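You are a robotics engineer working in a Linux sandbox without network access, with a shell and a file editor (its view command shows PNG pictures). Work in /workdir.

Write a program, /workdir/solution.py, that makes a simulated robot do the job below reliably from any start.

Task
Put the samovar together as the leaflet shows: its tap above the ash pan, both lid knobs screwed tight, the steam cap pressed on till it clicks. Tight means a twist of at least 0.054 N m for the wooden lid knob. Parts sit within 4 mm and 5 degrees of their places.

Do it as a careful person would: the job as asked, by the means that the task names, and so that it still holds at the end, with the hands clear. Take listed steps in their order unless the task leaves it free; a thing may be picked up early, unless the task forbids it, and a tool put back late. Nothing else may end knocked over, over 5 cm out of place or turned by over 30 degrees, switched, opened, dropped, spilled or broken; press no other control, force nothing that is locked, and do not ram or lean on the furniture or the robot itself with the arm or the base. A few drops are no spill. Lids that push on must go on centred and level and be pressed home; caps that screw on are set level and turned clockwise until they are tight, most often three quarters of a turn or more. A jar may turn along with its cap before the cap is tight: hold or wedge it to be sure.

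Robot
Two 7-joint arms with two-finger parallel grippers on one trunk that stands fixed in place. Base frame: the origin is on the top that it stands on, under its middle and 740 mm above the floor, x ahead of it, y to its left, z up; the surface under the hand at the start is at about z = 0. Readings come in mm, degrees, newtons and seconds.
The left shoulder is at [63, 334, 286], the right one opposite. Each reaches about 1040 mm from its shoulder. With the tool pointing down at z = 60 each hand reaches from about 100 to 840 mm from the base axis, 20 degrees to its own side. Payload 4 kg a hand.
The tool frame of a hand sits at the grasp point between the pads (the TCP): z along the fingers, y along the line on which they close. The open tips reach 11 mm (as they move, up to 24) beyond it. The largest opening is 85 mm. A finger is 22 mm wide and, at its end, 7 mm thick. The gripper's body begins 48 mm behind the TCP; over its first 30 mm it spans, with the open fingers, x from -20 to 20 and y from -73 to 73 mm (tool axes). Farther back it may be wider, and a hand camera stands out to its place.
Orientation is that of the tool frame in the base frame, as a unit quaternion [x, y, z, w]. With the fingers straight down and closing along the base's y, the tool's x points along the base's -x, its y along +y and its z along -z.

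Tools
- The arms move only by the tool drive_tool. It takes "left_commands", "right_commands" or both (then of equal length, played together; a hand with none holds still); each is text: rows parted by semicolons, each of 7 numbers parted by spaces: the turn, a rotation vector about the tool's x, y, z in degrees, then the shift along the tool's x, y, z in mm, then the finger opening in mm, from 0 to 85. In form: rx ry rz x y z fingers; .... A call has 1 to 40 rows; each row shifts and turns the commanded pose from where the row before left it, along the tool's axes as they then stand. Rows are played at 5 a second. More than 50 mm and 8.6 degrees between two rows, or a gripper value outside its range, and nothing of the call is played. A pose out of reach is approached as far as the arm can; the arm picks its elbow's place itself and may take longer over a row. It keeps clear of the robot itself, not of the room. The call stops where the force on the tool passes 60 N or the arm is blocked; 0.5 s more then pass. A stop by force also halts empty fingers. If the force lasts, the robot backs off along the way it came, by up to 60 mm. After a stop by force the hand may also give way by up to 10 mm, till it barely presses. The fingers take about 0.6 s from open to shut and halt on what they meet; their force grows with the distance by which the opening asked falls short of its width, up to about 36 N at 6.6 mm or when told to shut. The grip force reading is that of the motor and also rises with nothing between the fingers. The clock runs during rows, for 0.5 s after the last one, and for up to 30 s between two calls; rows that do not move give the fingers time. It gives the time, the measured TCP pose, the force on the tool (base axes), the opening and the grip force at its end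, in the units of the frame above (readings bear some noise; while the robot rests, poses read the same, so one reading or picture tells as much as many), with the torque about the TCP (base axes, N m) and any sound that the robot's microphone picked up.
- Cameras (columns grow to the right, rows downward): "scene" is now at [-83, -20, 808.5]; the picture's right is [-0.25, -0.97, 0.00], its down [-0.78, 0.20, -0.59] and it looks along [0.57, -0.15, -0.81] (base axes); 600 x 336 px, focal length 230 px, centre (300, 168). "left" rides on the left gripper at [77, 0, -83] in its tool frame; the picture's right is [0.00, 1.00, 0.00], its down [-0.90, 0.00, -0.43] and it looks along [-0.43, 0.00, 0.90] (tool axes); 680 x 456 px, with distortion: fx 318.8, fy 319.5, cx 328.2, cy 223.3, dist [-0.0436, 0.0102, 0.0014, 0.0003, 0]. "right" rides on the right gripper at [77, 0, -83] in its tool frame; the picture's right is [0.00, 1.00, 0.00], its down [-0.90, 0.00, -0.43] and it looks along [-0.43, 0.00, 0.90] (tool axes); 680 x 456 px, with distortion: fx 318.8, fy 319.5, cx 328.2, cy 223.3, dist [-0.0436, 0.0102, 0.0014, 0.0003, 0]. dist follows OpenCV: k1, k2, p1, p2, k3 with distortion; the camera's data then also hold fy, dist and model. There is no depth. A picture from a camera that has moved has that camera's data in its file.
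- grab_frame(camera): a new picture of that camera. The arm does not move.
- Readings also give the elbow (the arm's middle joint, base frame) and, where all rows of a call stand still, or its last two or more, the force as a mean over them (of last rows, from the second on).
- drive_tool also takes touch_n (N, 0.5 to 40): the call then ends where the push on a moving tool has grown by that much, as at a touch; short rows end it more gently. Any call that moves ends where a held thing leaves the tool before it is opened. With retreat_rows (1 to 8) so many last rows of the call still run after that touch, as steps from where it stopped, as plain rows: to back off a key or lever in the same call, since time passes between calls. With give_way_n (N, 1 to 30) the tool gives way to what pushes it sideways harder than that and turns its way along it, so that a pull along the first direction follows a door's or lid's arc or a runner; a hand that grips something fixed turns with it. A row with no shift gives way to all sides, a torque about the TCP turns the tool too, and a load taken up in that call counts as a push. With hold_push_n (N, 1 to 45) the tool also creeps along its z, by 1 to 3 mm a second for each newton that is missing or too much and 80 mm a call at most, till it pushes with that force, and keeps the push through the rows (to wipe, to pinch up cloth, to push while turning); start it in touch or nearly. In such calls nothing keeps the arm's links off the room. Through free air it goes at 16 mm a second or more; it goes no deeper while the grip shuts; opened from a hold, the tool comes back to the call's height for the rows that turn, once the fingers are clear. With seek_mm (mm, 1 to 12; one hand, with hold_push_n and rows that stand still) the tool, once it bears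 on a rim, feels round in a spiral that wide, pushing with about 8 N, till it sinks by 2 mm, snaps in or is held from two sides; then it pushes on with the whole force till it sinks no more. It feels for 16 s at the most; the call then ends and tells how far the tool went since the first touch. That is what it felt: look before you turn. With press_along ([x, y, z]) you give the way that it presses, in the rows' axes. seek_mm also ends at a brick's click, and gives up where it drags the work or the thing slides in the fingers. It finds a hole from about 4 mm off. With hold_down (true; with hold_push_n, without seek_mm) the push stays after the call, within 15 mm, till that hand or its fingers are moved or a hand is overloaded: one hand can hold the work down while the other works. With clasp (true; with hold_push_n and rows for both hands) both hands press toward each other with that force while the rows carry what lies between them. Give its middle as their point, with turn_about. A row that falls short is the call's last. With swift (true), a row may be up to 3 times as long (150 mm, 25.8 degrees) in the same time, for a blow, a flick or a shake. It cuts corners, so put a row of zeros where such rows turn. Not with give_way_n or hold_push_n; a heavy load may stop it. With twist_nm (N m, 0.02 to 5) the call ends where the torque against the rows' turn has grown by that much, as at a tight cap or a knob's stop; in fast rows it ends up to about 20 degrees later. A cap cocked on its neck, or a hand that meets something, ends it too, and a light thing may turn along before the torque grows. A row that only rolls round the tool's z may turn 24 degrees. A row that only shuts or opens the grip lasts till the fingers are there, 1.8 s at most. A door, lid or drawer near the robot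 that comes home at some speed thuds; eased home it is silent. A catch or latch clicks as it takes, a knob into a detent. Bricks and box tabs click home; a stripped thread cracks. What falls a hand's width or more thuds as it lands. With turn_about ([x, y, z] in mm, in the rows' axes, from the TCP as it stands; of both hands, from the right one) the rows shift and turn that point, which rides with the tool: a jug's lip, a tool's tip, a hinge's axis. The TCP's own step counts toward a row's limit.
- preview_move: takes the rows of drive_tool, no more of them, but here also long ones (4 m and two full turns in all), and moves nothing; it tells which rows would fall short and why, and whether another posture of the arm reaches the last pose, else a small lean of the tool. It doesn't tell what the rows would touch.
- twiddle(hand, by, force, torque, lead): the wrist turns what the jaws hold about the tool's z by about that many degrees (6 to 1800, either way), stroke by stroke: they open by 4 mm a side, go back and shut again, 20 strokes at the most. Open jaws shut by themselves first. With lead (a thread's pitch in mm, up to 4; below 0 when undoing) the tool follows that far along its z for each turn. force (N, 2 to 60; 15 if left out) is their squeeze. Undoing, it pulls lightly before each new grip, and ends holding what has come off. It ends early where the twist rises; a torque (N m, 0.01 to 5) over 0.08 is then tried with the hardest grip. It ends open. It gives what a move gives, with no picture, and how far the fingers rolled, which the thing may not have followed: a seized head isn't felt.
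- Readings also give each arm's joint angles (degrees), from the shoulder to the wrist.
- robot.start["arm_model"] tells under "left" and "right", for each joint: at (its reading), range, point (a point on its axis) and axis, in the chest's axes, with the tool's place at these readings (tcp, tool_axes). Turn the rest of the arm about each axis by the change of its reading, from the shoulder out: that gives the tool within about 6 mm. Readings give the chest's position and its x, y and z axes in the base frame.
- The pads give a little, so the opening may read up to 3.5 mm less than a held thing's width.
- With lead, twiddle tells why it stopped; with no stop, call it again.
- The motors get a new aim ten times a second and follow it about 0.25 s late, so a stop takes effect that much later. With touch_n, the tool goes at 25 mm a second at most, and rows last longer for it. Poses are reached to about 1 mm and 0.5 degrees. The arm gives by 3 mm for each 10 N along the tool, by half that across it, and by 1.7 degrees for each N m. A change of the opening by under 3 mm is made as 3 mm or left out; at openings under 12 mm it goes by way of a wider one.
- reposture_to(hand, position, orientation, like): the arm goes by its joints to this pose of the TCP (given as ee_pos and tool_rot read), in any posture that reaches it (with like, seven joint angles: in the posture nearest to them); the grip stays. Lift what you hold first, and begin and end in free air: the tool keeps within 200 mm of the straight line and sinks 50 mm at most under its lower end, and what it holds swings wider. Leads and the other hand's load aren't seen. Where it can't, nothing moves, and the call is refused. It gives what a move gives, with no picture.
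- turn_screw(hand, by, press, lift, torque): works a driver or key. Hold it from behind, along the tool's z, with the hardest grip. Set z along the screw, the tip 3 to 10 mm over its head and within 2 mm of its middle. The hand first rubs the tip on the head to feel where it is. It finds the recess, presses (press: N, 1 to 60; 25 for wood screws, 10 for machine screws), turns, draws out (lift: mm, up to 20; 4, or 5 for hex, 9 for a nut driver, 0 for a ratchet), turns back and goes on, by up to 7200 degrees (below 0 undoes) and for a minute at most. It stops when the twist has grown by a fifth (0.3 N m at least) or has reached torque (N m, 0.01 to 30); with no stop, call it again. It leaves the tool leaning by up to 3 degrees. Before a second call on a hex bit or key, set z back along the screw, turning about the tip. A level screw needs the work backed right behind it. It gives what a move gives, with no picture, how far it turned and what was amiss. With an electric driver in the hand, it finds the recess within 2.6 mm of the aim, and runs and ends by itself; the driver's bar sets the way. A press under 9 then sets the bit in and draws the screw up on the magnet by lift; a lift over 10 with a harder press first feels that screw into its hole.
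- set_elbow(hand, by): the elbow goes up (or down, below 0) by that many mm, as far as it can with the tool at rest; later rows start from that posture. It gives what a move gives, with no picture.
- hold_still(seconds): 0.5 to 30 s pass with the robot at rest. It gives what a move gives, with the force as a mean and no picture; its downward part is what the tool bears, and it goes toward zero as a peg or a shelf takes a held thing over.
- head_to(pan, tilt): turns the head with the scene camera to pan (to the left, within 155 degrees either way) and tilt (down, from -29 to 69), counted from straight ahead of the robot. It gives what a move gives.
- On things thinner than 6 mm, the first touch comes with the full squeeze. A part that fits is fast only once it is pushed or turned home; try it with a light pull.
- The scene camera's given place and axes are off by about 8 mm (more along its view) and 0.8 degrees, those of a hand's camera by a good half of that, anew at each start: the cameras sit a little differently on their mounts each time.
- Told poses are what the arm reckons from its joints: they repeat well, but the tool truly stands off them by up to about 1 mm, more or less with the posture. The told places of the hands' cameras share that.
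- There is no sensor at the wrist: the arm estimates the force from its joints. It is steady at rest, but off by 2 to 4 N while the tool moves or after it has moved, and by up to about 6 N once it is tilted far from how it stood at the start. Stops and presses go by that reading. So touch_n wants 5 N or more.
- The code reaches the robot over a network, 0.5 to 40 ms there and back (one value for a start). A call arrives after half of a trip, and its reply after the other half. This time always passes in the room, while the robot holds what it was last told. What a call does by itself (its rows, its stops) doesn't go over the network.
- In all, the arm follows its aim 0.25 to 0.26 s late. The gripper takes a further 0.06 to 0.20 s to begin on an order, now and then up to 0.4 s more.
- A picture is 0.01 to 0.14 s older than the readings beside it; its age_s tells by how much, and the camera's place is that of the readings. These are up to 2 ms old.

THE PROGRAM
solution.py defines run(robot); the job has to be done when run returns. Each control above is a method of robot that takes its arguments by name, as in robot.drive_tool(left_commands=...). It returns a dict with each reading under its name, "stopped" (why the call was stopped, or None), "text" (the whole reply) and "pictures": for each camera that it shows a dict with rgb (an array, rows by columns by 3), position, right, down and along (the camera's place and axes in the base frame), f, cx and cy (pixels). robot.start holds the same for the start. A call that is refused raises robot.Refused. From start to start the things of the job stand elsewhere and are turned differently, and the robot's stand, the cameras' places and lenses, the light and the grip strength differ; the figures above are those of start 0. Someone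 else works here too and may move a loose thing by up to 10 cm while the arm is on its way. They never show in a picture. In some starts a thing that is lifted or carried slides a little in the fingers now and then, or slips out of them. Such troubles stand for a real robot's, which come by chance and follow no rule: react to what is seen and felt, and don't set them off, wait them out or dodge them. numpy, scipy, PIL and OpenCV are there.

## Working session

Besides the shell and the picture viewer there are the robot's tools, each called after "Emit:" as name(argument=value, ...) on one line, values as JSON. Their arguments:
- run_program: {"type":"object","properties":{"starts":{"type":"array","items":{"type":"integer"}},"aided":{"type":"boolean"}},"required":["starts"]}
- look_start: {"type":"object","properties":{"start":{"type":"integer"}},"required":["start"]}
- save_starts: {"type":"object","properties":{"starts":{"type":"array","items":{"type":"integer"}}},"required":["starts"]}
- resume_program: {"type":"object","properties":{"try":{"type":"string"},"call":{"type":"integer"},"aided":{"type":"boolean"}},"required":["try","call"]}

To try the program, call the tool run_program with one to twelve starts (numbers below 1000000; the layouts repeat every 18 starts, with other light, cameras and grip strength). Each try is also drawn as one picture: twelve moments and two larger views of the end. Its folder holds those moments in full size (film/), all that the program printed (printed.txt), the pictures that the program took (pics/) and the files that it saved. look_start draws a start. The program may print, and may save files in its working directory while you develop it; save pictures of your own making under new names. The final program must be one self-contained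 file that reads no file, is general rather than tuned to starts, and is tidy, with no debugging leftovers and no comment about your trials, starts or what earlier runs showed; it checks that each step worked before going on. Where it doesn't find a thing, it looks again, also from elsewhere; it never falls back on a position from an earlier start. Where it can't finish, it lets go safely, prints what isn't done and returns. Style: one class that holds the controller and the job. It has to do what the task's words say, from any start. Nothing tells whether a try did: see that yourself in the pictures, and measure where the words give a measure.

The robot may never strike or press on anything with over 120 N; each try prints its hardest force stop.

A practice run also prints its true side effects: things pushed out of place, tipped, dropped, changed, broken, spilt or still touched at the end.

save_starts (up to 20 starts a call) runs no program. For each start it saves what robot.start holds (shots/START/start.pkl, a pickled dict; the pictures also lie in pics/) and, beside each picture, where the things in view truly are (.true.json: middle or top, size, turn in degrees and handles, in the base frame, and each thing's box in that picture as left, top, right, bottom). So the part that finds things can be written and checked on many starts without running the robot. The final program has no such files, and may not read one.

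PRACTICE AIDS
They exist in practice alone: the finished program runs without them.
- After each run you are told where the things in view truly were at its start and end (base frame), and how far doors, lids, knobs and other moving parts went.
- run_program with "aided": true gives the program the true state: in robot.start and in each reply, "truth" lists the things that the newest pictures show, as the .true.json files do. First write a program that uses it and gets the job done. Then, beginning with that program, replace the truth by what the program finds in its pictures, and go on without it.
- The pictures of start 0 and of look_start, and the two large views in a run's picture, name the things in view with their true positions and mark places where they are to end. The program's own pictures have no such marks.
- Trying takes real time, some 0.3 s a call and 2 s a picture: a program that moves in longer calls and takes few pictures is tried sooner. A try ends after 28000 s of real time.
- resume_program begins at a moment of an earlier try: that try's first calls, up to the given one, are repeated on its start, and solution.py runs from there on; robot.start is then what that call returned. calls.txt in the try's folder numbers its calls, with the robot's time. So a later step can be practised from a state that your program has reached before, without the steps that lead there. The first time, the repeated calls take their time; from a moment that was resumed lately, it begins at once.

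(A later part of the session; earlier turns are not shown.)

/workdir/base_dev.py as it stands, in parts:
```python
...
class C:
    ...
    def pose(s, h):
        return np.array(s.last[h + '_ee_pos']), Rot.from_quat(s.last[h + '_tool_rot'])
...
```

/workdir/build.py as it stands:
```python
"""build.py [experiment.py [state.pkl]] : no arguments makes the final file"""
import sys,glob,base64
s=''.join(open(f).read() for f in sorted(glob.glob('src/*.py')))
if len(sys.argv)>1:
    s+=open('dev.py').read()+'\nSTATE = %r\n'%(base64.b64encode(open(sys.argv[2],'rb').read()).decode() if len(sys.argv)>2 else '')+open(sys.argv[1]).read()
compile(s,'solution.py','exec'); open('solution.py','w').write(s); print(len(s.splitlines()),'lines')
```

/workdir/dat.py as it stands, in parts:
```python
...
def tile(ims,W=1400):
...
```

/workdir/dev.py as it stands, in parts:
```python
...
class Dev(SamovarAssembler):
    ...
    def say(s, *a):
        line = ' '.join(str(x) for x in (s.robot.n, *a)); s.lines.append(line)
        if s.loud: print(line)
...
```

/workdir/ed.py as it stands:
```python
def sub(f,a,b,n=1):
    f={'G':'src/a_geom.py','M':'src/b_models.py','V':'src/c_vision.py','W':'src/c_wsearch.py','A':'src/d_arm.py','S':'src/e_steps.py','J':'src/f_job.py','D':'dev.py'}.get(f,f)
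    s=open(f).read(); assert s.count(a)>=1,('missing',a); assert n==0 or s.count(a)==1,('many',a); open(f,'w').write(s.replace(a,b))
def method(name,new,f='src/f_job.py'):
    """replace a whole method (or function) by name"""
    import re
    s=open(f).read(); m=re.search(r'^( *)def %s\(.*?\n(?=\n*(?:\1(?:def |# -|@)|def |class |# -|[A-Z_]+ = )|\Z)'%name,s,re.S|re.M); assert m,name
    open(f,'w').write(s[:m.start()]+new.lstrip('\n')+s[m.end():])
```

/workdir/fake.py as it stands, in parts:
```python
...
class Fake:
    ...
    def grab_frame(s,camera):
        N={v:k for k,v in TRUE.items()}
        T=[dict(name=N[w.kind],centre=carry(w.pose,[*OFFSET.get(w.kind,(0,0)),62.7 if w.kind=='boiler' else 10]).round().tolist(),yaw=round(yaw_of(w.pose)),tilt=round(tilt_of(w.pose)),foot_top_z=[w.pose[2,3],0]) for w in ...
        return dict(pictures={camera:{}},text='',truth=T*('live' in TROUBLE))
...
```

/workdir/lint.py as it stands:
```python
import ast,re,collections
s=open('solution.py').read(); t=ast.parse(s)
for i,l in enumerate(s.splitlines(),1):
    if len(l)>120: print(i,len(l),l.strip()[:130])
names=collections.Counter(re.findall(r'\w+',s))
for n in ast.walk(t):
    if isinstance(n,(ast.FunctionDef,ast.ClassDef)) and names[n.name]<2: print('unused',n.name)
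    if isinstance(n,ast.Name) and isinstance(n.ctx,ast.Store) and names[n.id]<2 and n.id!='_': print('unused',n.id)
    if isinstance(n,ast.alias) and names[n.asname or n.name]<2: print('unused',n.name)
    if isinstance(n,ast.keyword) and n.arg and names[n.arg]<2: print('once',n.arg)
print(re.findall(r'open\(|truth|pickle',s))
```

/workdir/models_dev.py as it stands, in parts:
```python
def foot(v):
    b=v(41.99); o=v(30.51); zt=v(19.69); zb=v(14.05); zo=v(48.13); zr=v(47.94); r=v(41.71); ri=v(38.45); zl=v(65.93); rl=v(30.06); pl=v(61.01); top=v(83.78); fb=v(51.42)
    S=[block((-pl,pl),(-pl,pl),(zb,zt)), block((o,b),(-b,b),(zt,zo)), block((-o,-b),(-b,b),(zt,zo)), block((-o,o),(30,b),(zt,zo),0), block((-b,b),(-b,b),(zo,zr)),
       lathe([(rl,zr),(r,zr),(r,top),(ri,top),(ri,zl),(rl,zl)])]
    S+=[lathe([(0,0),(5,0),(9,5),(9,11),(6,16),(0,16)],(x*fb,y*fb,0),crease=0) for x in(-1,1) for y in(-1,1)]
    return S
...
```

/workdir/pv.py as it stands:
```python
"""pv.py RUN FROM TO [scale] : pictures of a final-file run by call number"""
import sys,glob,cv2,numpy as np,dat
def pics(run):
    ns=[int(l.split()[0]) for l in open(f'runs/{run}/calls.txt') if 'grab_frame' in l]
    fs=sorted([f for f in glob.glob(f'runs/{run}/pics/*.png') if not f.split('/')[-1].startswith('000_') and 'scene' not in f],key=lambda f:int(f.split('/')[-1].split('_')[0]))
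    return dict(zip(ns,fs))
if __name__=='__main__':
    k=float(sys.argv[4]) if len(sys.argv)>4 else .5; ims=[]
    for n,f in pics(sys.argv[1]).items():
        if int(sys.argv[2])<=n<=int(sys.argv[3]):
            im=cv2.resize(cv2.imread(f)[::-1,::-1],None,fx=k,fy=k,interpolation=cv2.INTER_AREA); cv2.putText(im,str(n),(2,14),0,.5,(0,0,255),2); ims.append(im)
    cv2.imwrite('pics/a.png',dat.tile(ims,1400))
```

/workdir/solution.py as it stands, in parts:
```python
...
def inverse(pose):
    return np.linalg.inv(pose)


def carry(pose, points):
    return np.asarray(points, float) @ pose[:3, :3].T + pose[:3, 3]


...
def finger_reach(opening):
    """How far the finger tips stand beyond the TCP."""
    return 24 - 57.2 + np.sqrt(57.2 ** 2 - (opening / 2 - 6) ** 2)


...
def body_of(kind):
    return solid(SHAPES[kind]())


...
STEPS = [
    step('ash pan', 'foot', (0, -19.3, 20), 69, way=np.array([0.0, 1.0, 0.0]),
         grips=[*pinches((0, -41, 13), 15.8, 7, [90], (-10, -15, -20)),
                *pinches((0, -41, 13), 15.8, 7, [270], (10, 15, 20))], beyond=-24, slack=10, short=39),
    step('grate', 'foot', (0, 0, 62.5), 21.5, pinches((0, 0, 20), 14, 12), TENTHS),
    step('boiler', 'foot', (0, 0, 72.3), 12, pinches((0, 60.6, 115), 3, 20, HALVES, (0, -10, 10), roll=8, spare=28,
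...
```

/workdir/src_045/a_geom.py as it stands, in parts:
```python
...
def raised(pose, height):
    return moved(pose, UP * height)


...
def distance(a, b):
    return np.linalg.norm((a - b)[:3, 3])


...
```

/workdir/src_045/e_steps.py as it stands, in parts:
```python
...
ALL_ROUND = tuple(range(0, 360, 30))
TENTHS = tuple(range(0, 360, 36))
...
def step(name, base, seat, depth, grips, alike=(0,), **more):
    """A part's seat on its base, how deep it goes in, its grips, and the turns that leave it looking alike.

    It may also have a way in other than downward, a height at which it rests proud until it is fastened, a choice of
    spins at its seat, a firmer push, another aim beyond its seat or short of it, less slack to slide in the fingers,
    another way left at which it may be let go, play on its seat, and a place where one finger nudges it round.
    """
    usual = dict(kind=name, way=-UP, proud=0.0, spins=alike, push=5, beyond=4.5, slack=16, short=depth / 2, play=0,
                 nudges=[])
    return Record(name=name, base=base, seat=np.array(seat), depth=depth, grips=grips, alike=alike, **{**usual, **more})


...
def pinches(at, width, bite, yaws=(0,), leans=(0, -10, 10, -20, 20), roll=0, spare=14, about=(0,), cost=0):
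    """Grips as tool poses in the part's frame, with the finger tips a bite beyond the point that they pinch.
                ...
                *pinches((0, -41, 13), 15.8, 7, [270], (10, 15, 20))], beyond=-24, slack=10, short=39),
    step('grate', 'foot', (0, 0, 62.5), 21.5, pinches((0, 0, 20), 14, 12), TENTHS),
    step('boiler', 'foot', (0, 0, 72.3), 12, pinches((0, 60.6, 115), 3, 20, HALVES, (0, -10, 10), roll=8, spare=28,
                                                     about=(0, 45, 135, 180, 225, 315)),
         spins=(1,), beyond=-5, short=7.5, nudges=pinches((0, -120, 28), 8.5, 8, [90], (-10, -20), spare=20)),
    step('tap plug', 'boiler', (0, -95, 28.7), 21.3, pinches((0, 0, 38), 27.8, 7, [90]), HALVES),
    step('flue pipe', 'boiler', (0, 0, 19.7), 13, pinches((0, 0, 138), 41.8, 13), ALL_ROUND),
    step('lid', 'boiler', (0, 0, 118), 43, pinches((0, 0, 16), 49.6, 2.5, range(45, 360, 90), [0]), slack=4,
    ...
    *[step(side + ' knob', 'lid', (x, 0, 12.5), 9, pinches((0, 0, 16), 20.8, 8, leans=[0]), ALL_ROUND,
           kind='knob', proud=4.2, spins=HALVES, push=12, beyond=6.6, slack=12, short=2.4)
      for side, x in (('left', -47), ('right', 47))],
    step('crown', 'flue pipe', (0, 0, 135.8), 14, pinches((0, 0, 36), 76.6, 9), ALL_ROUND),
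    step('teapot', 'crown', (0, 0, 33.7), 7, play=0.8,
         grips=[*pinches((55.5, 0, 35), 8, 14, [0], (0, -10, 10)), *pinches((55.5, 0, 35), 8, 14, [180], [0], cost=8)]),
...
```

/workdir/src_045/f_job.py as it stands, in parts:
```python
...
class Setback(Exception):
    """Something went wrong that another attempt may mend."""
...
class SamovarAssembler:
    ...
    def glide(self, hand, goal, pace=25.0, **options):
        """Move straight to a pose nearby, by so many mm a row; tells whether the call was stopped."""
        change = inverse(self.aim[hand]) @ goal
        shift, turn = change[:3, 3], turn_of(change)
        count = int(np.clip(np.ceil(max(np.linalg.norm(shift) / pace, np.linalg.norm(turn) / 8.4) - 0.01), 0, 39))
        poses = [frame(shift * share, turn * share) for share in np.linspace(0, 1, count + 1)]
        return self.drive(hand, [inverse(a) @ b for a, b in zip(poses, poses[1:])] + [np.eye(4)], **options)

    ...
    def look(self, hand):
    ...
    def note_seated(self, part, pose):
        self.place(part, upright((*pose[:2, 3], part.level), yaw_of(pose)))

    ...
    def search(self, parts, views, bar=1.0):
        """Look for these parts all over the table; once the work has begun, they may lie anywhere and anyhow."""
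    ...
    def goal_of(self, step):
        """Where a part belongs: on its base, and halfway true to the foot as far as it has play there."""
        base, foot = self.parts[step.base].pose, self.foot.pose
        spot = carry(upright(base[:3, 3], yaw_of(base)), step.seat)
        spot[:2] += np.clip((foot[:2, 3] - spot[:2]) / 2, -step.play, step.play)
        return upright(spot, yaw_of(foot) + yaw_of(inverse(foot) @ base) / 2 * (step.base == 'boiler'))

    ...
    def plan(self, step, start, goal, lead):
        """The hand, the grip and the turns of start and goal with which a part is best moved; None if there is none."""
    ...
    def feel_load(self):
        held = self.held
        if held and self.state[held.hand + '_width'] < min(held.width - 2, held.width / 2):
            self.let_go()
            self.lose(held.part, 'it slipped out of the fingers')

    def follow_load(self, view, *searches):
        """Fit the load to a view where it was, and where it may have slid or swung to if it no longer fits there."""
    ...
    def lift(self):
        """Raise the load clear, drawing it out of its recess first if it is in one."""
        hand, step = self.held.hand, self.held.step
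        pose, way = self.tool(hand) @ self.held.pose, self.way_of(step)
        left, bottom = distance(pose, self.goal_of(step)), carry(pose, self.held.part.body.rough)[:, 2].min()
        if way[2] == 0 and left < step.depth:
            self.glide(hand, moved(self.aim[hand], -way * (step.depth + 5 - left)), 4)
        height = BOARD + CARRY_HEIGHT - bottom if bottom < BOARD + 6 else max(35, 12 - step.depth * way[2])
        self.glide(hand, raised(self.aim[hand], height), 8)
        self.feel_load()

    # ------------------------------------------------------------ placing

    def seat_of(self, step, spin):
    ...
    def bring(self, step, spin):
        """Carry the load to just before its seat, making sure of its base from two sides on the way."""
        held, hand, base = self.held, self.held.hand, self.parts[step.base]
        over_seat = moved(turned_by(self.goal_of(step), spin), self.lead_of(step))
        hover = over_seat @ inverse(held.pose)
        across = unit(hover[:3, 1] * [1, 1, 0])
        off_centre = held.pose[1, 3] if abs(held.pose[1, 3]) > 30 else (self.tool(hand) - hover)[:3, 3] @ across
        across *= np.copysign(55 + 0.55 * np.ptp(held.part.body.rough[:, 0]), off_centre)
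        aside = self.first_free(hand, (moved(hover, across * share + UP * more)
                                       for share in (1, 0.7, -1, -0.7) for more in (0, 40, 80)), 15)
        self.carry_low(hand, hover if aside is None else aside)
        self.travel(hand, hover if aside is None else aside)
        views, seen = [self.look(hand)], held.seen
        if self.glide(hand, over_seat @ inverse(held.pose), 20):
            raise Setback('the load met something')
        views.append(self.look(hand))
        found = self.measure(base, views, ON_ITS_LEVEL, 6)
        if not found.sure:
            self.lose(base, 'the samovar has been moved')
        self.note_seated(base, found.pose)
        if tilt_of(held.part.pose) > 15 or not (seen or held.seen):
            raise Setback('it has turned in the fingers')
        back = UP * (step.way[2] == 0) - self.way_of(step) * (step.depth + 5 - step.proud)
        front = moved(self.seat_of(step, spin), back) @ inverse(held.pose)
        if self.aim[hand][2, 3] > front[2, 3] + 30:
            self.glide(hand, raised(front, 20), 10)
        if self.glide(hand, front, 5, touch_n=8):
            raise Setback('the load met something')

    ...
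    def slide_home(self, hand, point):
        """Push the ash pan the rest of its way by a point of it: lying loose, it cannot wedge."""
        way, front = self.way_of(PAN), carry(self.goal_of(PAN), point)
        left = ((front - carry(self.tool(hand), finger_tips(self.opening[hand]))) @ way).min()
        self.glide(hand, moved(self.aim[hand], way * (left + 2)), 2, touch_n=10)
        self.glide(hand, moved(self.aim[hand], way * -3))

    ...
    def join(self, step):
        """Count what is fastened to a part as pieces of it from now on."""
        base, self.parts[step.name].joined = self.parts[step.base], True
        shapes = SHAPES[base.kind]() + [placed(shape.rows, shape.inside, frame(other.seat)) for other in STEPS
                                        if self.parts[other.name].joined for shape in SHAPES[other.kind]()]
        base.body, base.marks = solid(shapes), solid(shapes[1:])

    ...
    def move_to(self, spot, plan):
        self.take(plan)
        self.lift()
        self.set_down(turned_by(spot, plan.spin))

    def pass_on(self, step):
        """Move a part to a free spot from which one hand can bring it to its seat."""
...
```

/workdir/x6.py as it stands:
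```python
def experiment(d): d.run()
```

View /workdir/pics/a.png

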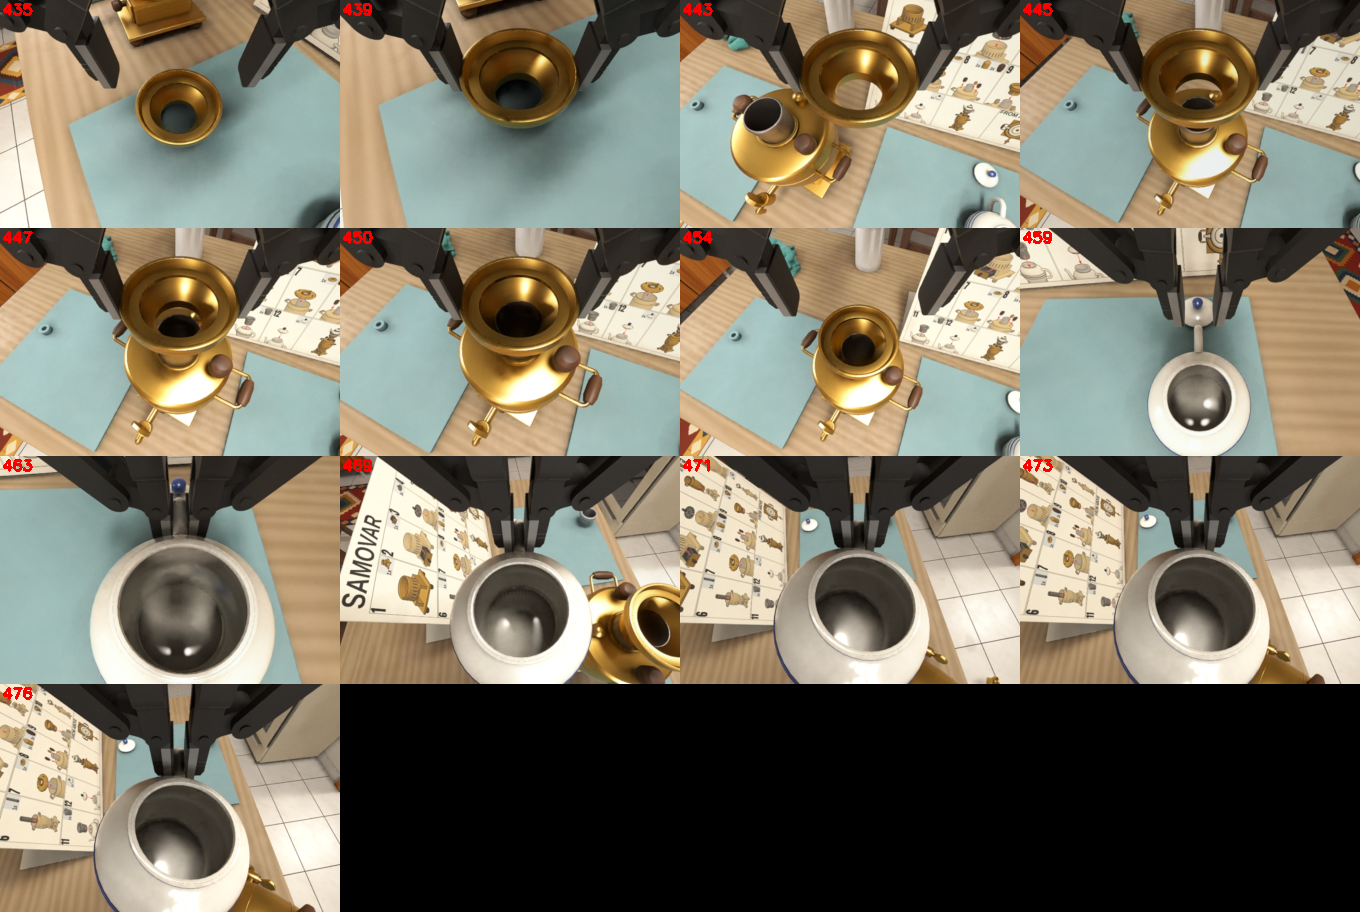

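```bash
cd /workdir && cat stub.py; cat src/d_arm.py; cp stub.py solution.py
```

```text
def run(robot):
    r = robot.grab_frame(camera='scene')
    print([(t['name'][-6:], t['centre'], t['yaw'], t['tilt']) for t in r['truth'] if t['name'] in ('samovar foot', 'samovar boiler')])


# ---------------------------------------------------------------- the arms

HANDS = ('right', 'left')
SHOULDER = {'left': np.array([60, 330, 285.8]), 'right': np.array([60, -330, 285.8])}
SENSE = {'left': np.array([-1, 1, 1, 1, 1, 1, 1]), 'right': np.array([1, 1, -1, 1, -1, 1, -1])}
LOWEST = np.array([-175, -126, -175, 2, -175, 12, -175])
HIGHEST = np.array([175, 126, 175, 145, 175, 117, 175])
UPPER_ARM, FOREARM, WRIST_TO_TCP = 420.8, 314.4, 309.5
CAMERA = np.array([77.0, 0.0, -83.0])
POSTS = np.vstack([lathe([(0, 0), (radius, 0), (radius, top), (0, top)], (x, y, 0)).rows[::12, :3] for x, y, radius, top
                   in ((0, 0, 45, 130), (-110, 0, 30, 800), (60, 330, 55, 220), (60, -330, 55, 220))])


def pointing_down(at, yaw, lean=0.0, roll=0.0):
    """A tool pose with the fingers down, leant about their closing line and rolled across it."""
    return upright(at, yaw) @ frame(turn=(roll, 0, 0)) @ frame(turn=(0, 180 + lean, 0))


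def heading_of(pose):
    """The yaw of a tool that points down."""
    return np.degrees(np.arctan2(-pose[0, 1], pose[1, 1]))


def joint_angles(hand, pose):
    """The angles that reach the pose with the elbow high, and their least distance from a limit."""
    shoulder, wrist = SHOULDER[hand], carry(pose, -WRIST_TO_TCP * UP)
    span = np.linalg.norm(wrist - shoulder)
    if not 200 < span < UPPER_ARM + FOREARM - 4:
        return None, -1.0
    line = (wrist - shoulder) / span
    along = (UPPER_ARM ** 2 - FOREARM ** 2 + span ** 2) / (2 * span)
    upward, swing = unit(UP - line * line[2]), np.radians(np.arange(-40, 41, 5))[:, None]
    outward = np.cos(swing) * upward + np.sin(swing) * np.cross(line, upward)
    upper = unit(along * line + np.sqrt(UPPER_ARM ** 2 - along ** 2) * outward)
    back = upper[:, :2] @ line[:2] < 0
    first = np.c_[np.arctan2(upper[:, 1], upper[:, 0]) + np.pi * back, np.arccos(upper[:, 2]) * (1 - 2 * back)]
    turn = Rotation.from_euler('ZY', first)
    lower = turn.inv().apply(unit(wrist - shoulder - UPPER_ARM * upper))
    second = np.c_[np.arctan2(lower[:, 1], lower[:, 0]), np.arccos(lower[:, 2])]
    rest = (turn * Rotation.from_euler('ZY', second)).inv().as_matrix() @ (pose[:3, :3] * [-1, -1, 1])
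    third = np.c_[np.arctan2(rest[:, 1, 2], rest[:, 0, 2]), np.arccos(np.clip(rest[:, 2, 2], -1, 1)),
                  np.arctan2(rest[:, 2, 1], -rest[:, 2, 0])]
    angles = wrap(np.degrees(np.c_[first, second, third]) * SENSE[hand])
    margins = np.minimum(angles - LOWEST, HIGHEST - angles).min(1)
    best = np.argmax(np.minimum(margins, 15) - np.degrees(np.abs(swing[:, 0])) / 10)
    return angles[best], margins[best]


def arm_at(hand, angles):
    """The tool's pose at these angles, and points along the middle of the arm's links."""
    angles = np.asarray(angles, float) * SENSE[hand]
    pose, joints = frame(SHOULDER[hand]), [SHOULDER[hand]]
    for turns, length in zip(np.split(angles, [2, 4]), (UPPER_ARM, FOREARM, WRIST_TO_TCP)):
        pose[:3, :3] = pose[:3, :3] @ Rotation.from_euler('ZYZ'[:len(turns)], turns, degrees=True).as_matrix()
        pose[:3, 3] += pose[:3, 2] * length
        joints.append(pose[:3, 3].copy())
    joints[-1] = carry(pose, -170 * UP)
    return pose @ upright((0, 0, 0), 180), np.vstack([spaced(a, b, 40) for a, b in zip(joints, joints[1:])])


def room_over(floor, pose, opening):
    """How much room the hand's body has over a floor, up to 15 mm; none if its fingers point up or reach into it."""
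    if tilt_of(pose) < 105 or carry(pose, finger_tips(opening))[:, 2].min() < floor + 0.5:
        return 0
    skin = hand_body(round(opening)).skin[::3]
    return min(15, (skin @ pose[2, :3])[skin[:, 2] < -40].min() + pose[2, 3] - floor - 4)


def looking_at(point, distance, yaw, lean):
    """The tool pose that shows the point in the open part of the hand camera's picture."""
    pose = pointing_down((0, 0, 0), yaw, lean)
    sight = np.array([-np.sin(np.radians(17.5)), 0, np.cos(np.radians(17.5))])
    return moved(pose, point - carry(pose, CAMERA + distance * sight))


def higher_postures(hand, angles):
    """The posture and ever higher ones: straight up while that is in reach, then drawn back at the shoulder."""
    postures = [np.array(angles)]
    for _ in range(8):
        higher, margin = joint_angles(hand, raised(arm_at(hand, postures[-1])[0], 60))
        if margin < 3 or np.abs(higher - postures[-1]).max() > 45:
            higher = np.clip(postures[-1] + [0, -7, 0, 0, 0, 7, 0], LOWEST + 2, HIGHEST - 2)
        postures.append(higher)
    return [tuple(posture.tolist()) for posture in postures]


def postures_between(start, end):
    return np.linspace(start, end, int(np.abs(np.subtract(start, end)) @ [4, 4, 3, 3, 2, 2, 1] / 6) + 2)


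def wrist_first_or_last(start, end):
    """Stops between two postures that leave a long turn of the last joint to a quicker move of its own."""
    change = np.subtract(end, start)
    spare = np.sign(change[6]) * (abs(change[6]) - np.abs(change[:6]).max())
    if spare * np.sign(change[6]) < 30:
        return [[]]
    return [[(*start[:6], start[6] + spare)], [(*end[:6], end[6] - spare)], []]
```

Emit:
resume_program(try="045_start320", call=466, aided=true)

```text
start 320: the program ran to its end; ended at 972 s after 1 calls; force stops 0; side effects: hw sam pot is still touched; picture: runs/046_start320/film.png
truly, at the start (base frame, mm): samovar foot middle [496.0, -201.0, 42.0], turned 83.0 degrees; fire grate middle [619.0, -459.0, 22.0], turned 89.0 degrees; samovar boiler middle [459.0, -430.0, 71.0], turned 89.0 degrees; flue pipe middle [397.0, -566.0, 83.0], turned 89.0 degrees; boiler lid middle [435.0, 15.0, 19.0], turned 90.0 degrees; teapot crown middle [565.0, -10.0, 29.0], turned 90.0 degrees; porcelain teapot middle [510.0, 170.0, 41.0], turned 180.0 degrees; tea strainer middle [635.0, 150.0, 29.0], turned 90.0 degrees; teapot lid middle [389.0, 170.0, 23.0], turned 90.0 degrees; ash pan middle [621.0, -354.0, 21.0], turned 89.0 degrees; tap plug middle [494.0, -571.0, 35.0], turned 89.0 degrees; wooden lid knob middle [640.0, -35.0, 21.0], turned 90.0 degrees; wooden lid knob middle [640.0, 20.0, 21.0], turned 90.0 degrees; steam cap middle [640.0, 75.0, 17.0], turned 90.0 degrees; boiler board middle [511.0, -457.0, 11.0], turned 89.0 degrees; samovar leaflet middle [219.0, 62.0, 133.0], turned 94.0 degrees
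truly, at the end (base frame, mm): samovar foot middle [496.0, -201.0, 42.0], turned 83.0 degrees; fire grate middle [495.0, -201.0, 76.0], turned 119.0 degrees; samovar boiler middle [521.0, -204.0, 135.0], turned 82.0 degrees; flue pipe middle [494.0, -200.0, 167.0], turned 178.0 degrees; boiler lid middle [495.0, -200.0, 201.0], turned 81.0 degrees; teapot crown middle [495.0, -201.0, 249.0], turned 52.0 degrees; porcelain teapot middle [402.0, -37.0, 42.0], turned 82.0 degrees; tea strainer middle [635.0, 150.0, 29.0], turned 90.0 degrees; teapot lid middle [389.0, 170.0, 23.0], turned 90.0 degrees; ash pan middle [514.0, -203.0, 33.0], turned 83.0 degrees; wooden lid knob middle [488.0, -247.0, 216.0], turned 14.0 degrees; wooden lid knob middle [502.0, -154.0, 216.0], turned 104.0 degrees; steam cap middle [452.0, -193.0, 212.0], turned 101.0 degrees; teapot board middle [515.0, 90.0, 4.0], turned 90.0 degrees; samovar leaflet middle [219.0, 62.0, 133.0], turned 94.0 degrees
[('r foot', [496.0, -201.0, 42.0], 83.0, 0), ('boiler', [521.0, -204.0, 135.0], 82.0, 0)]
```

```bash
cd /workdir && cat > stub2.py <<'EOF'
def run(robot):
    s = robot.start
    print({k: s[k] for k in s if k.startswith('right_') and k[6:] in ('ee_pos', 'tool_rot', 'joint angles', 'elbow', 'ft_force')}, s['stopped'], s['text'][-300:])
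    r = robot.grab_frame(camera='scene')
    print([(t['name'][-6:], t['centre'], t['yaw'], t['tilt']) for t in r['truth'] if t['name'] in ('samovar foot', 'samovar boiler', 'teapot crown', 'porcelain teapot')])
EOF
cp stub2.py solution.py
```

```text
(no output)
```

Emit:
resume_program(try="045_start320", call=466, aided=true)

```text
start 320: the program ran to its end; ended at 972 s after 1 calls; force stops 0; side effects: hw sam pot is still touched; picture: runs/047_start320/film.png
truly, at the start (base frame, mm): samovar foot middle [496.0, -201.0, 42.0], turned 83.0 degrees; fire grate middle [619.0, -459.0, 22.0], turned 89.0 degrees; samovar boiler middle [459.0, -430.0, 71.0], turned 89.0 degrees; flue pipe middle [397.0, -566.0, 83.0], turned 89.0 degrees; boiler lid middle [435.0, 15.0, 19.0], turned 90.0 degrees; teapot crown middle [565.0, -10.0, 29.0], turned 90.0 degrees; porcelain teapot middle [510.0, 170.0, 41.0], turned 180.0 degrees; tea strainer middle [635.0, 150.0, 29.0], turned 90.0 degrees; teapot lid middle [389.0, 170.0, 23.0], turned 90.0 degrees; ash pan middle [621.0, -354.0, 21.0], turned 89.0 degrees; tap plug middle [494.0, -571.0, 35.0], turned 89.0 degrees; wooden lid knob middle [640.0, -35.0, 21.0], turned 90.0 degrees; wooden lid knob middle [640.0, 20.0, 21.0], turned 90.0 degrees; steam cap middle [640.0, 75.0, 17.0], turned 90.0 degrees; boiler board middle [511.0, -457.0, 11.0], turned 89.0 degrees; samovar leaflet middle [219.0, 62.0, 133.0], turned 94.0 degrees
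truly, at the end (base frame, mm): samovar foot middle [496.0, -201.0, 42.0], turned 83.0 degrees; samovar boiler middle [521.0, -204.0, 135.0], turned 82.0 degrees; flue pipe middle [494.0, -200.0, 167.0], turned 178.0 degrees; boiler lid middle [495.0, -200.0, 201.0], turned 81.0 degrees; teapot crown middle [495.0, -201.0, 249.0], turned 52.0 degrees; porcelain teapot middle [402.0, -37.0, 42.0], turned 82.0 degrees; tea strainer middle [635.0, 150.0, 29.0], turned 90.0 degrees; teapot lid middle [389.0, 170.0, 23.0], turned 90.0 degrees; wooden lid knob middle [488.0, -247.0, 216.0], turned 14.0 degrees; wooden lid knob middle [502.0, -154.0, 216.0], turned 104.0 degrees; teapot board middle [515.0, 90.0, 4.0], turned 90.0 degrees; samovar leaflet middle [219.0, 62.0, 133.0], turned 94.0 degrees
{'right_ee_pos': [409.4, 14.2, 76.7], 'right_tool_rot': [-0.659, 0.752, 0.005, 0.002], 'right_ft_force': [0.3, 0.4, -1.3], 'right_joint angles': [45.2, 39.6, 1.7, 95.8, -2.3, 44.4, -139.9], 'right_elbow': [253.0, -143.0, 610.0]} None ist_torque: [0.25, -0.06, -0.14]
right_width: 7.6
right_grip_force: 44.2
right_joint angles: [45.2, 39.6, 1.7, 95.8, -2.3, 44.4, -139.9]
right_elbow: [253.0, -143.0, 610.0]
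chest position: [0.2, 0.1, 286.0]
chest axes: [[1.0, 0.0, 0.0], [0.0, 1.0, 0.0], [0.0, 0.0, 1.0]]
head pan, tilt: [-14.6, 53.1]
[('r foot', [496.0, -201.0, 42.0], 83.0, 0), ('boiler', [521.0, -204.0, 135.0], 82.0, 0), (' crown', [495.0, -201.0, 249.0], 52.0, 0), ('teapot', [402.0, -37.0, 42.0], 82.0, 1)]
```

Emit:
resume_program(try="045_start320", call=467, aided=true)

```text
start 320: the program ran to its end; ended at 974 s after 1 calls; force stops 0; side effects: hw sam pot is still touched; picture: runs/048_start320/film.png
truly, at the start (base frame, mm): samovar foot middle [496.0, -201.0, 42.0], turned 83.0 degrees; fire grate middle [619.0, -459.0, 22.0], turned 89.0 degrees; samovar boiler middle [459.0, -430.0, 71.0], turned 89.0 degrees; flue pipe middle [397.0, -566.0, 83.0], turned 89.0 degrees; boiler lid middle [435.0, 15.0, 19.0], turned 90.0 degrees; teapot crown middle [565.0, -10.0, 29.0], turned 90.0 degrees; porcelain teapot middle [510.0, 170.0, 41.0], turned 180.0 degrees; tea strainer middle [635.0, 150.0, 29.0], turned 90.0 degrees; teapot lid middle [389.0, 170.0, 23.0], turned 90.0 degrees; ash pan middle [621.0, -354.0, 21.0], turned 89.0 degrees; tap plug middle [494.0, -571.0, 35.0], turned 89.0 degrees; wooden lid knob middle [640.0, -35.0, 21.0], turned 90.0 degrees; wooden lid knob middle [640.0, 20.0, 21.0], turned 90.0 degrees; steam cap middle [640.0, 75.0, 17.0], turned 90.0 degrees; boiler board middle [511.0, -457.0, 11.0], turned 89.0 degrees; samovar leaflet middle [219.0, 62.0, 133.0], turned 94.0 degrees
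truly, at the end (base frame, mm): samovar foot middle [496.0, -201.0, 42.0], turned 83.0 degrees; samovar boiler middle [521.0, -204.0, 135.0], turned 82.0 degrees; flue pipe middle [494.0, -200.0, 167.0], turned 178.0 degrees; boiler lid middle [495.0, -200.0, 201.0], turned 81.0 degrees; teapot crown middle [495.0, -201.0, 249.0], turned 52.0 degrees; porcelain teapot middle [360.0, -180.0, 300.0], turned 82.0 degrees; tea strainer middle [635.0, 150.0, 29.0], turned 90.0 degrees; teapot lid middle [389.0, 170.0, 23.0], turned 90.0 degrees; wooden lid knob middle [488.0, -247.0, 216.0], turned 14.0 degrees; wooden lid knob middle [502.0, -154.0, 216.0], turned 104.0 degrees; steam cap middle [452.0, -193.0, 212.0], turned 101.0 degrees; samovar leaflet middle [219.0, 62.0, 133.0], turned 94.0 degrees; teapot board middle [515.0, 90.0, 4.0], turned 90.0 degrees
{'right_ee_pos': [367.7, -128.9, 335.3], 'right_tool_rot': [-0.656, 0.755, 0.006, 0.001], 'right_ft_force': [-1.0, 1.3, -1.5], 'right_joint angles': [34.5, 7.9, 2.4, 92.6, -1.0, 79.4, -129.9], 'right_elbow': [111.0, -301.0, 703.0]} None rist_torque: [0.07, -0.26, -0.18]
right_width: 7.6
right_grip_force: 44.2
right_joint angles: [34.5, 7.9, 2.4, 92.6, -1.0, 79.4, -129.9]
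right_elbow: [111.0, -301.0, 703.0]
chest position: [0.2, 0.1, 286.0]
chest axes: [[1.0, 0.0, 0.0], [0.0, 1.0, 0.0], [0.0, 0.0, 1.0]]
head pan, tilt: [-14.6, 53.1]
[('r foot', [496.0, -201.0, 42.0], 83.0, 0), ('boiler', [521.0, -204.0, 135.0], 82.0, 0), (' crown', [495.0, -201.0, 249.0], 52.0, 0), ('teapot', [360.0, -180.0, 300.0], 82.0, 1)]
```

```bash
cd /workdir && cat runs/*/lines.txt | grep ADOPT | sed -E 's/^[0-9]+ +load //' | python -c "
import sys,re,collections
import numpy as np
D=collections.defaultdict(list)
for l in sys.stdin:
    m=re.match(r'([a-z ]+) \S+ w\S+ \[(.*?)\] \[(.*?)\]',l)
    if m:
        v=[float(x) for x in m[2].split()]; r=[float(x) for x in m[3].split()]
        D[m[1]].append((round(v[2]),round(r[1])))
for k,v in D.items(): print(k,len(v),sorted(set(v))[-14:])
"
python build.py >/dev/null; python - <<'EOF'
import numpy as np
from solution import *
for st in STEPS:
    g=st.grips[0]; P=carry(inverse(g.pose),body_of(st.kind).skin)
    m=(abs(P[:,0])<11)&(abs(P[:,1])<g.width/2+1.5)&(abs(P[:,1])>g.width/2-3)
    print(st.name,'slack',st.slack,'max slide %.1f'%(finger_reach(g.width)-P[m][:,2].min()), 'tcp z in part %.1f'%g.pose[2,3], 'height %.0f'%np.ptp(body_of(st.kind).rows[:,2]))
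EOF
```

```text
ash pan 32 [(0, -1), (0, 1), (0, 2), (0, 3), (1, -8), (1, -3), (1, -1), (1, 3), (1, 4), (3, 11), (4, -10), (5, 6), (9, -6), (10, 12)]
grate 195 [(4, -6), (5, -9), (5, -4), (5, 1), (6, -11), (6, 6), (7, -2), (7, -1), (7, 0), (8, 0), (8, 3), (9, 3), (9, 4), (10, 12)]
steam cap 5 [(-1, 16), (0, 3), (0, 4), (0, 6), (0, 10)]
left knob 27 [(-2, 5), (-2, 6), (-1, 2), (-1, 8), (0, -9), (0, -3), (0, -2), (0, -1), (0, 2), (0, 6), (1, -4), (1, -2), (2, 0), (13, -7)]
teapot 8 [(-3, -1), (-1, -3), (0, -12), (0, -5), (0, -4), (0, -3), (1, 7)]
right knob 8 [(-2, 2), (-2, 6), (-1, 3), (0, -3), (0, 4), (1, -8), (1, -2)]
teapot lid 1 [(0, -14)]
boiler 10 [(-2, 0), (0, -2), (2, -2), (2, 0), (3, 0), (4, -1), (5, -1), (5, 0), (6, 0)]
tap plug 6 [(-4, -3), (-2, 1), (-1, 4), (1, 11), (2, -6), (5, -9)]
crown 2 [(-2, 1), (1, 1)]
strainer 1 [(-1, -2)]
flue pipe 4 [(7, 0), (7, 1), (13, 0)]
lid 11 [(0, 3), (0, 4), (0, 5), (0, 7), (3, 0)]
foot 2 [(2, 0), (3, -1)]
ash pan slack 10 max slide 12.9 tcp z in part 29.7 height 25
grate slack 16 max slide 18.5 tcp z in part 32.0 height 27
boiler slack 16 max slide 30.0 tcp z in part 118.8 height 125
tap plug slack 16 max slide 11.5 tcp z in part 54.5 height 54
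flue pipe slack 16 max slide 24.5 tcp z in part 147.0 height 150
lid slack 4 max slide 5.0 tcp z in part 34.3 height 21
steam cap slack 9 max slide 10.5 tcp z in part 28.0 height 17
left knob slack 12 max slide 16.5 tcp z in part 31.8 height 26
right knob slack 12 max slide 16.5 tcp z in part 31.8 height 26
crown slack 16 max slide 13.5 tcp z in part 41.0 height 41
teapot slack 16 max slide 36.5 tcp z in part 45.0 height 66
strainer slack 16 max slide 7.5 tcp z in part 53.0 height 41
teapot lid slack 8 max slide 9.0 tcp z in part 42.5 height 30
```

```bash
cd /workdir && cat src/c_vision.py | sed -n 60,202p
```

```text
    pixels = project(view, carry(pose, rows[index, :3]))
    index = index[in_picture(view, pixels)]
    clear = carry(pose, rows[index, :3] + 1.3 * unit(rows[index, 6:9] + rows[index, 9:12]))
    for other, place in [*view.screens, (body, pose), *others]:
        if len(index):
            keep = ~blocked(other, place, clear, eye)
            index, clear = index[keep], clear[keep]
    index = index[np.argsort(-weight[index], kind='stable')]
    cells = (project(view, carry(pose, rows[index, :3])) // 2.5).astype(int) @ [1, 1000]
    index = index[np.unique(cells, return_index=True)[1]]
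    return index, weight[index]


def edge_pixels(view, rows, pose):
    """Edge samples as points in the room, as pixels, and as normals in the picture."""
    turn = np.swapaxes(pose[..., :3, :3], -1, -2)
    points = rows[:, :3] @ turn + pose[..., None, :3, 3]
    pixels = project(view, points)
    tangent = unit(project(view, points + 0.1 * rows[:, 3:6] @ turn) - pixels)
    return points, pixels, tangent[..., ::-1] * [1, -1]


def edge_strength(view, pixels, normals):
    """How strongly the picture changes across, rather than along, the given edges."""
    across, along = (np.linalg.norm(sample(view.lab, pixels + way) - sample(view.lab, pixels - way), axis=-1) / 2
                     for way in (normals, normals[..., ::-1] * [1, -1]))
    return np.maximum(across - along, 0)


def match_edges(view, pixels, normals, scale):
    """For each edge sample, the offset along its normal to the likeliest edge in the picture, and its worth."""
    offsets = np.arange(-np.ceil(2.5 * scale + 1), np.ceil(2.5 * scale + 1) + 0.1, 0.5)
    strength = edge_strength(view, pixels[:, None] + offsets[:, None] * normals[:, None], normals[:, None])
    left, middle, right = strength[:, :-2], strength[:, 1:-1], strength[:, 2:]
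    worth = middle ** 2 / (middle ** 2 + 9) * ((middle >= left) & (middle > right))
    best = (worth * middle ** 0.3 * np.exp(-0.5 * (offsets[1:-1] / (1.3 * scale)) ** 2)).argmax(1)
    at = np.arange(len(best)), best
    fine = 0.25 * (left[at] - right[at]) / np.minimum(left[at] - 2 * middle[at] + right[at], -1e-6)
    return offsets[1:-1][best] + np.clip(fine, -0.25, 0.25), worth[at]


def sweep_edges(view, pixels, normals, weight, reach):
    """Like match_edges, but for the one shift of all samples together that puts most of them on edges."""
    line = np.linspace(-reach, reach, 25)
    shifts, stride = np.stack(np.meshgrid(line, line), -1).reshape(-1, 2), len(pixels) // 120 + 1
    strength = edge_strength(view, pixels[::stride] + shifts[:, None], normals[::stride])
    scores = strength / (strength + 5) @ weight[::stride] / weight[::stride].sum()
    return normals @ shifts[scores.argmax()], np.full(len(pixels), scores.max() - np.median(scores))


def pixel_slopes(view, points, normals):
    """How far each point's pixel moves along its normal for a millimetre along each base axis."""
    pixels = project(view, points)
    return np.stack([((project(view, points + step) - pixels) * normals).sum(1) for step in np.eye(3) * 0.1], 1) * 10


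def track(body, pose, leeway, pivot=None):
    """A body whose pose may be fitted; the leeway is in mm and degrees along and about the pivot's axes."""
    return Record(body=body, first=pose, pose=pose, leeway=np.maximum(leeway, 1e-3), change=np.zeros(6),
                  pivot=frame(pose[:3, 3]) if pivot is None else pivot, score=0.0, seen=0.0)


def fit(tracks, views, others=(), scales=(4, 3, 2, 1.5, 1, 1, 0.8), mount=None):
    """Move the tracks, and the camera's mount if one is given, until their edges lie on those in the views."""
    count = 6 * len(tracks) + 6
    stiffness = np.concatenate([t.leeway for t in tracks] + [MOUNT_LEEWAY if mount else np.full(6, 1e-3)]) ** -2.0
    shown = {}
    for turn, scale in enumerate(scales):
        change = np.concatenate([t.change for t in tracks] + [mount.change if mount else np.zeros(6)])
        normal, pull = np.diag(stiffness), -stiffness * change
        for number, thing in enumerate(tracks):
            slots = np.r_[6 * number:6 * number + 6, count - 6:count]
            around = [*others, *[(t.body, t.pose) for t in tracks if t is not thing]]
            found = thing.seen = 0.0
            for place, view in enumerate(views):
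                if turn % 3 == 0:
                    shown[number, place] = shown_edges(view, thing.body, thing.pose, around)
                index, weight = shown[number, place]
                if len(index) < 8:
                    continue
                points, pixels, normals = edge_pixels(view, thing.body.rows[index], thing.pose)
                if scale > 3:
                    offsets, worth = sweep_edges(view, pixels, normals, weight, scale)
                else:
                    offsets, worth = match_edges(view, pixels, normals, scale)
                slopes = pixel_slopes(view, points, normals)
                rates = np.c_[rates_about(thing.pivot, points, slopes), -rates_about(view.pose, points, slopes)]
                found += (weight * worth * np.exp(-0.5 * (offsets / 1.2) ** 2)).sum()
                thing.seen += weight.sum()
                doubt = 1 + (offsets / scale) ** 2 if scale <= 3 else 1 + 4 * np.mean(offsets ** 2) / scale ** 2
                weight = weight * worth / (doubt ** 2 * min(scale, 1.5) ** 2 * (2 + weight.sum() / 100))
                normal[np.ix_(slots, slots)] += rates.T @ (rates * weight[:, None])
                pull[slots] += rates.T @ (weight * offsets)
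            thing.score = found / max(thing.seen, 8)
        change = (change + np.linalg.solve(normal, pull)).reshape(-1, 6)
        for thing, own in zip(tracks, change):
            thing.change = own
            thing.pose = thing.pivot @ frame(own[:3], own[3:]) @ inverse(thing.pivot) @ thing.first
        if mount:
            mount.change = change[-1]
            for view in views:
                view.pose = view.told @ frame(mount.change[:3], mount.change[3:])
    return tracks[0]


def rates_about(pivot, points, slopes):
    """How far the pixels move for a shift along, and a turn about, each of the pivot's axes."""
    turning = np.radians(np.cross(points - pivot[:3, 3], slopes))
    return np.c_[slopes @ pivot[:3, :3], turning @ pivot[:3, :3]]


def likeliest(views, body, pose, spans, others=(), pivot=None):
    """The pose that puts most of the body's edges on edges in the views; spans give (reach, step) for each freedom."""
    lines = [step * np.arange(-(reach // step), reach // step + 1) for reach, step in
             (spans.get(freedom, (0, 1)) for freedom in ('x', 'y', 'z', 'roll', 'pitch', 'yaw'))]
    changes = np.stack(np.meshgrid(*lines), -1).reshape(-1, 6)
    moves, pivot = np.tile(np.eye(4), (len(changes), 1, 1)), frame(pose[:3, 3]) if pivot is None else pivot
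    moves[:, :3, 3], moves[:, :3, :3] = changes[:, :3], Rotation.from_rotvec(changes[:, 3:], degrees=True).as_matrix()
    poses, total = pivot @ moves @ inverse(pivot) @ pose, -1e-6 * np.abs(changes).sum(1)
    for view in views:
        index, weight = shown_edges(view, body, pose, others)
        if len(index) >= 8:
            stride = len(index) // 150 + 1
            strength = edge_strength(view, *edge_pixels(view, body.rows[index[::stride]], poses)[1:])
            total += strength ** 2 / (strength ** 2 + 9) @ weight[::stride] * stride
    return poses[total.argmax()]


def facing(views, kind, pose):
    """The pose turned so that a round part's marks lie where the views show them."""
    return likeliest(views, marks_of(kind), pose, dict(yaw=(180, 1.5)), pivot=pose) if marks_of(kind) else pose


def recess_contrast(view, foot):
    """How much darker the foot's front looks just within the jambs than on them; None if the view does not show it."""
    patches = carry(foot, np.stack(np.meshgrid([-0.7, 0, 0.7], [-42], [32, 35, 38, 41]), -1).reshape(-1, 3)
                    + np.array([-34.5, -27.8, 27.8, 34.5])[:, None, None] * [1, 0, 0])
    eye, pixels = view.pose[:3, 3], project(view, patches)
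    if (unit(patches[2, 4] - eye) @ foot[:3, 1] < 0.35 or not in_picture(view, pixels).all()
            or any(blocked(*screen, patches[:, 4], eye).any() for screen in view.screens)):
        return None
    light = np.log(sample(view.rgb, pixels).mean((1, 2)) * FIXED_POINT + 12)
    return min(light[0] - light[1], light[3] - light[2])
```

```bash
cd /workdir && cat > last.py <<'EOF'
"""last.py RUN... : the last two hand pictures of each run"""
import sys,cv2,dat
from pv import pics
ims=[]
for run in sys.argv[1:]:
    for n,f in list(pics(run).items())[-2:]:
        im=cv2.imread(f)[::-1,::-1].copy(); cv2.putText(im,run[9:]+' '+str(n),(2,20),0,.7,(0,0,255),2); ims.append(im)
cv2.imwrite('pics/a.png',dat.tile(ims,1400))
EOF
python last.py 045_start326 045_start328; grep -n "def distance" -A3 src/a_geom.py
```

```text
76:def distance(a, b):
77-    return np.linalg.norm((a - b)[:3, 3])
78-
79-
```

View /workdir/pics/a.png

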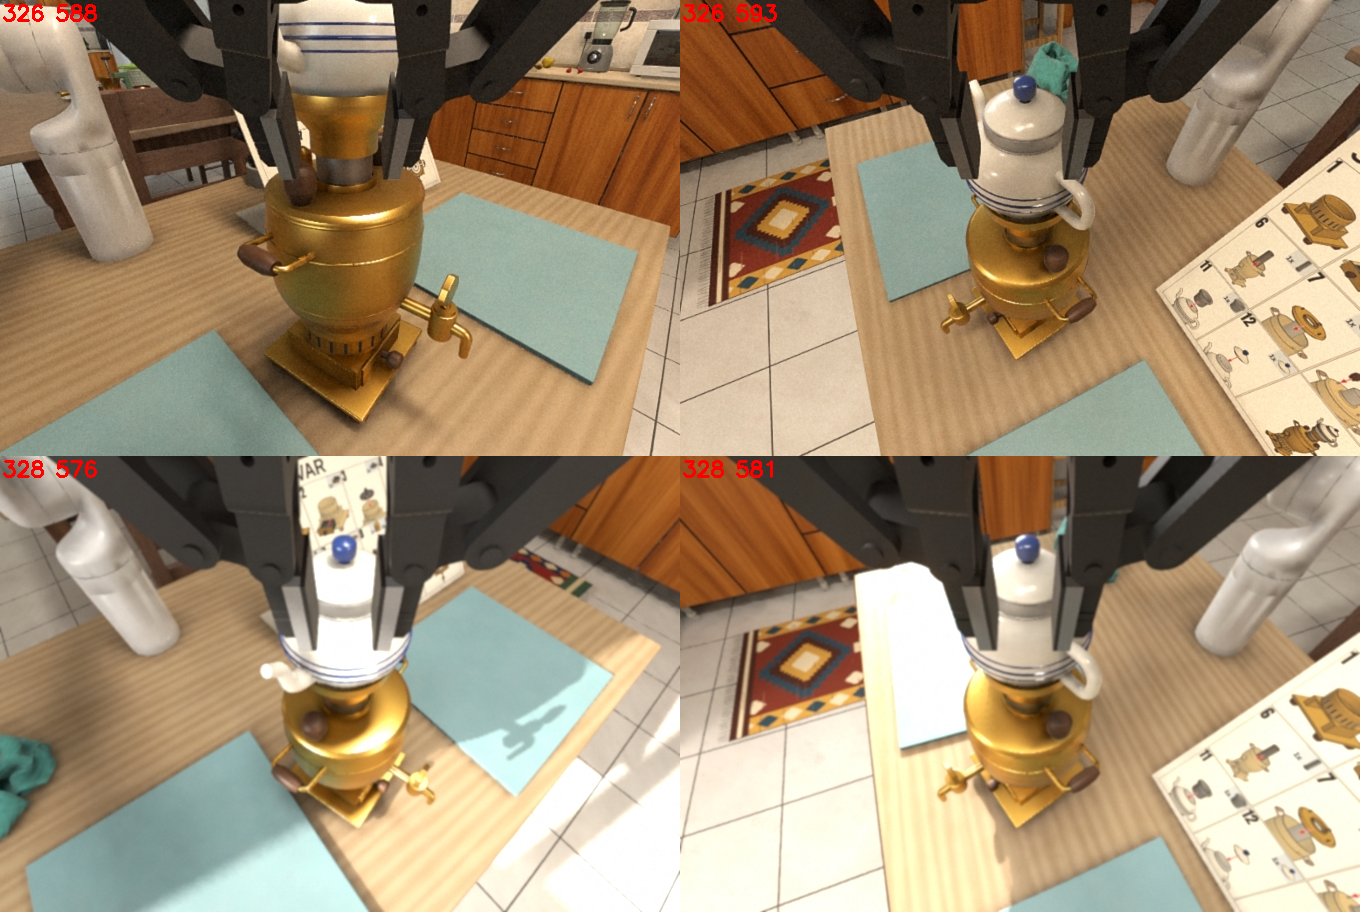

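```bash
cd /workdir && cat > e6.py <<'EOF'
from ed import *
sub('S', "pinches((0, 0, 20), 14, 12), TENTHS),", "pinches((0, 0, 20), 14, 12), TENTHS, slack=18),")
sub('S', "         spins=(1,), beyond=-5, short=7.5, nudges=pinches((0, -120, 28), 8.5, 8, [90], (-10, -20), spare=20)),",
         "         spins=(1,), beyond=-5, slack=30, short=7.5,\n         nudges=pinches((0, -120, 28), 8.5, 8, [90], (-10, -20), spare=20)),")
sub('S', "pinches((0, 0, 138), 41.8, 13), ALL_ROUND),", "pinches((0, 0, 138), 41.8, 13), ALL_ROUND, slack=24),")
sub('S', "push=12, beyond=6.6, slack=12, short=2.4)", "push=12, beyond=6.6, short=2.4)")
sub('S', "step('teapot', 'crown', (0, 0, 33.7), 7, play=0.8,", "step('teapot', 'crown', (0, 0, 33.7), 7, play=0.8, slack=36,")
sub('S', "less slack to slide in the fingers,\n    another way left", "another slack to slide in the fingers,\n    another way left")
sub('J', """        self.glide(hand, raised(self.aim[hand], height), 8)
        self.feel_load()
""", """        self.glide(hand, raised(self.aim[hand], height), 8)
        self.feel_load()

    def check_hold(self):
        \"""Make sure that the load has come up with the fingers, rather than slid to their very tips.\"""
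        held = self.held
        self.look(held.hand)
        if distance(held.shown, held.first) > 14:
            raise Setback('it has slid far in the fingers')
""")
sub('J', """            self.lift()
            self.bring(step, plan.spin)
""", """            self.lift()
            self.check_hold()
            self.bring(step, plan.spin)
""")
sub('J', """        views, seen = [self.look(hand)], held.seen
""", """        views, seen = [self.look(hand)], held.seen
        if not seen:
            over_seat = raised(over_seat, step.slack)
            self.glide(hand, raised(self.aim[hand], step.slack))
""")
EOF
PYTHONPATH=. python e6.py && python build.py && python lint.py | grep -v "^once" && python build.py x6.py && python fake.py 0 quiet | tail -2
```

```text
2193 lines
unused __init__
[]
2326 lines
The samovar is assembled.
0 sim 878 {'drive': 358, 'roll': 82, 'reposture': 201, 'twiddle': 238} cpu 17
```

```bash
cd /workdir && cat > xe.py <<'EOF'
def experiment(d):
    def slide(hand, point):
        del d.slide_home
        x, y = d.foot.pose[:2, 3]; k = int(abs(x * 1000))
        gap = 0 if abs(x - 496) < 3 and abs(y + 201) < 3 else [5, 7, 10, 14, 20, 0, 0][k % 7]; d.say('GAP', gap)
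        if gap: d.take_boiler_off = lambda: None; d.confirm = confirm
        d.slide_home(hand, np.add(point, (0, -gap - 2 * bool(gap), 0)))
    def confirm(step, views): d.parts[step.name].seated = True; d.note_seated(d.parts[step.name], d.goal_of(step)); del d.confirm
    d.slide_home = slide
    d.run()
    print('\n'.join(l for l in d.lines if re.search('GAP|ush|OFF|MOVED', l)))
EOF
python build.py xe.py
```

```text
2336 lines
```

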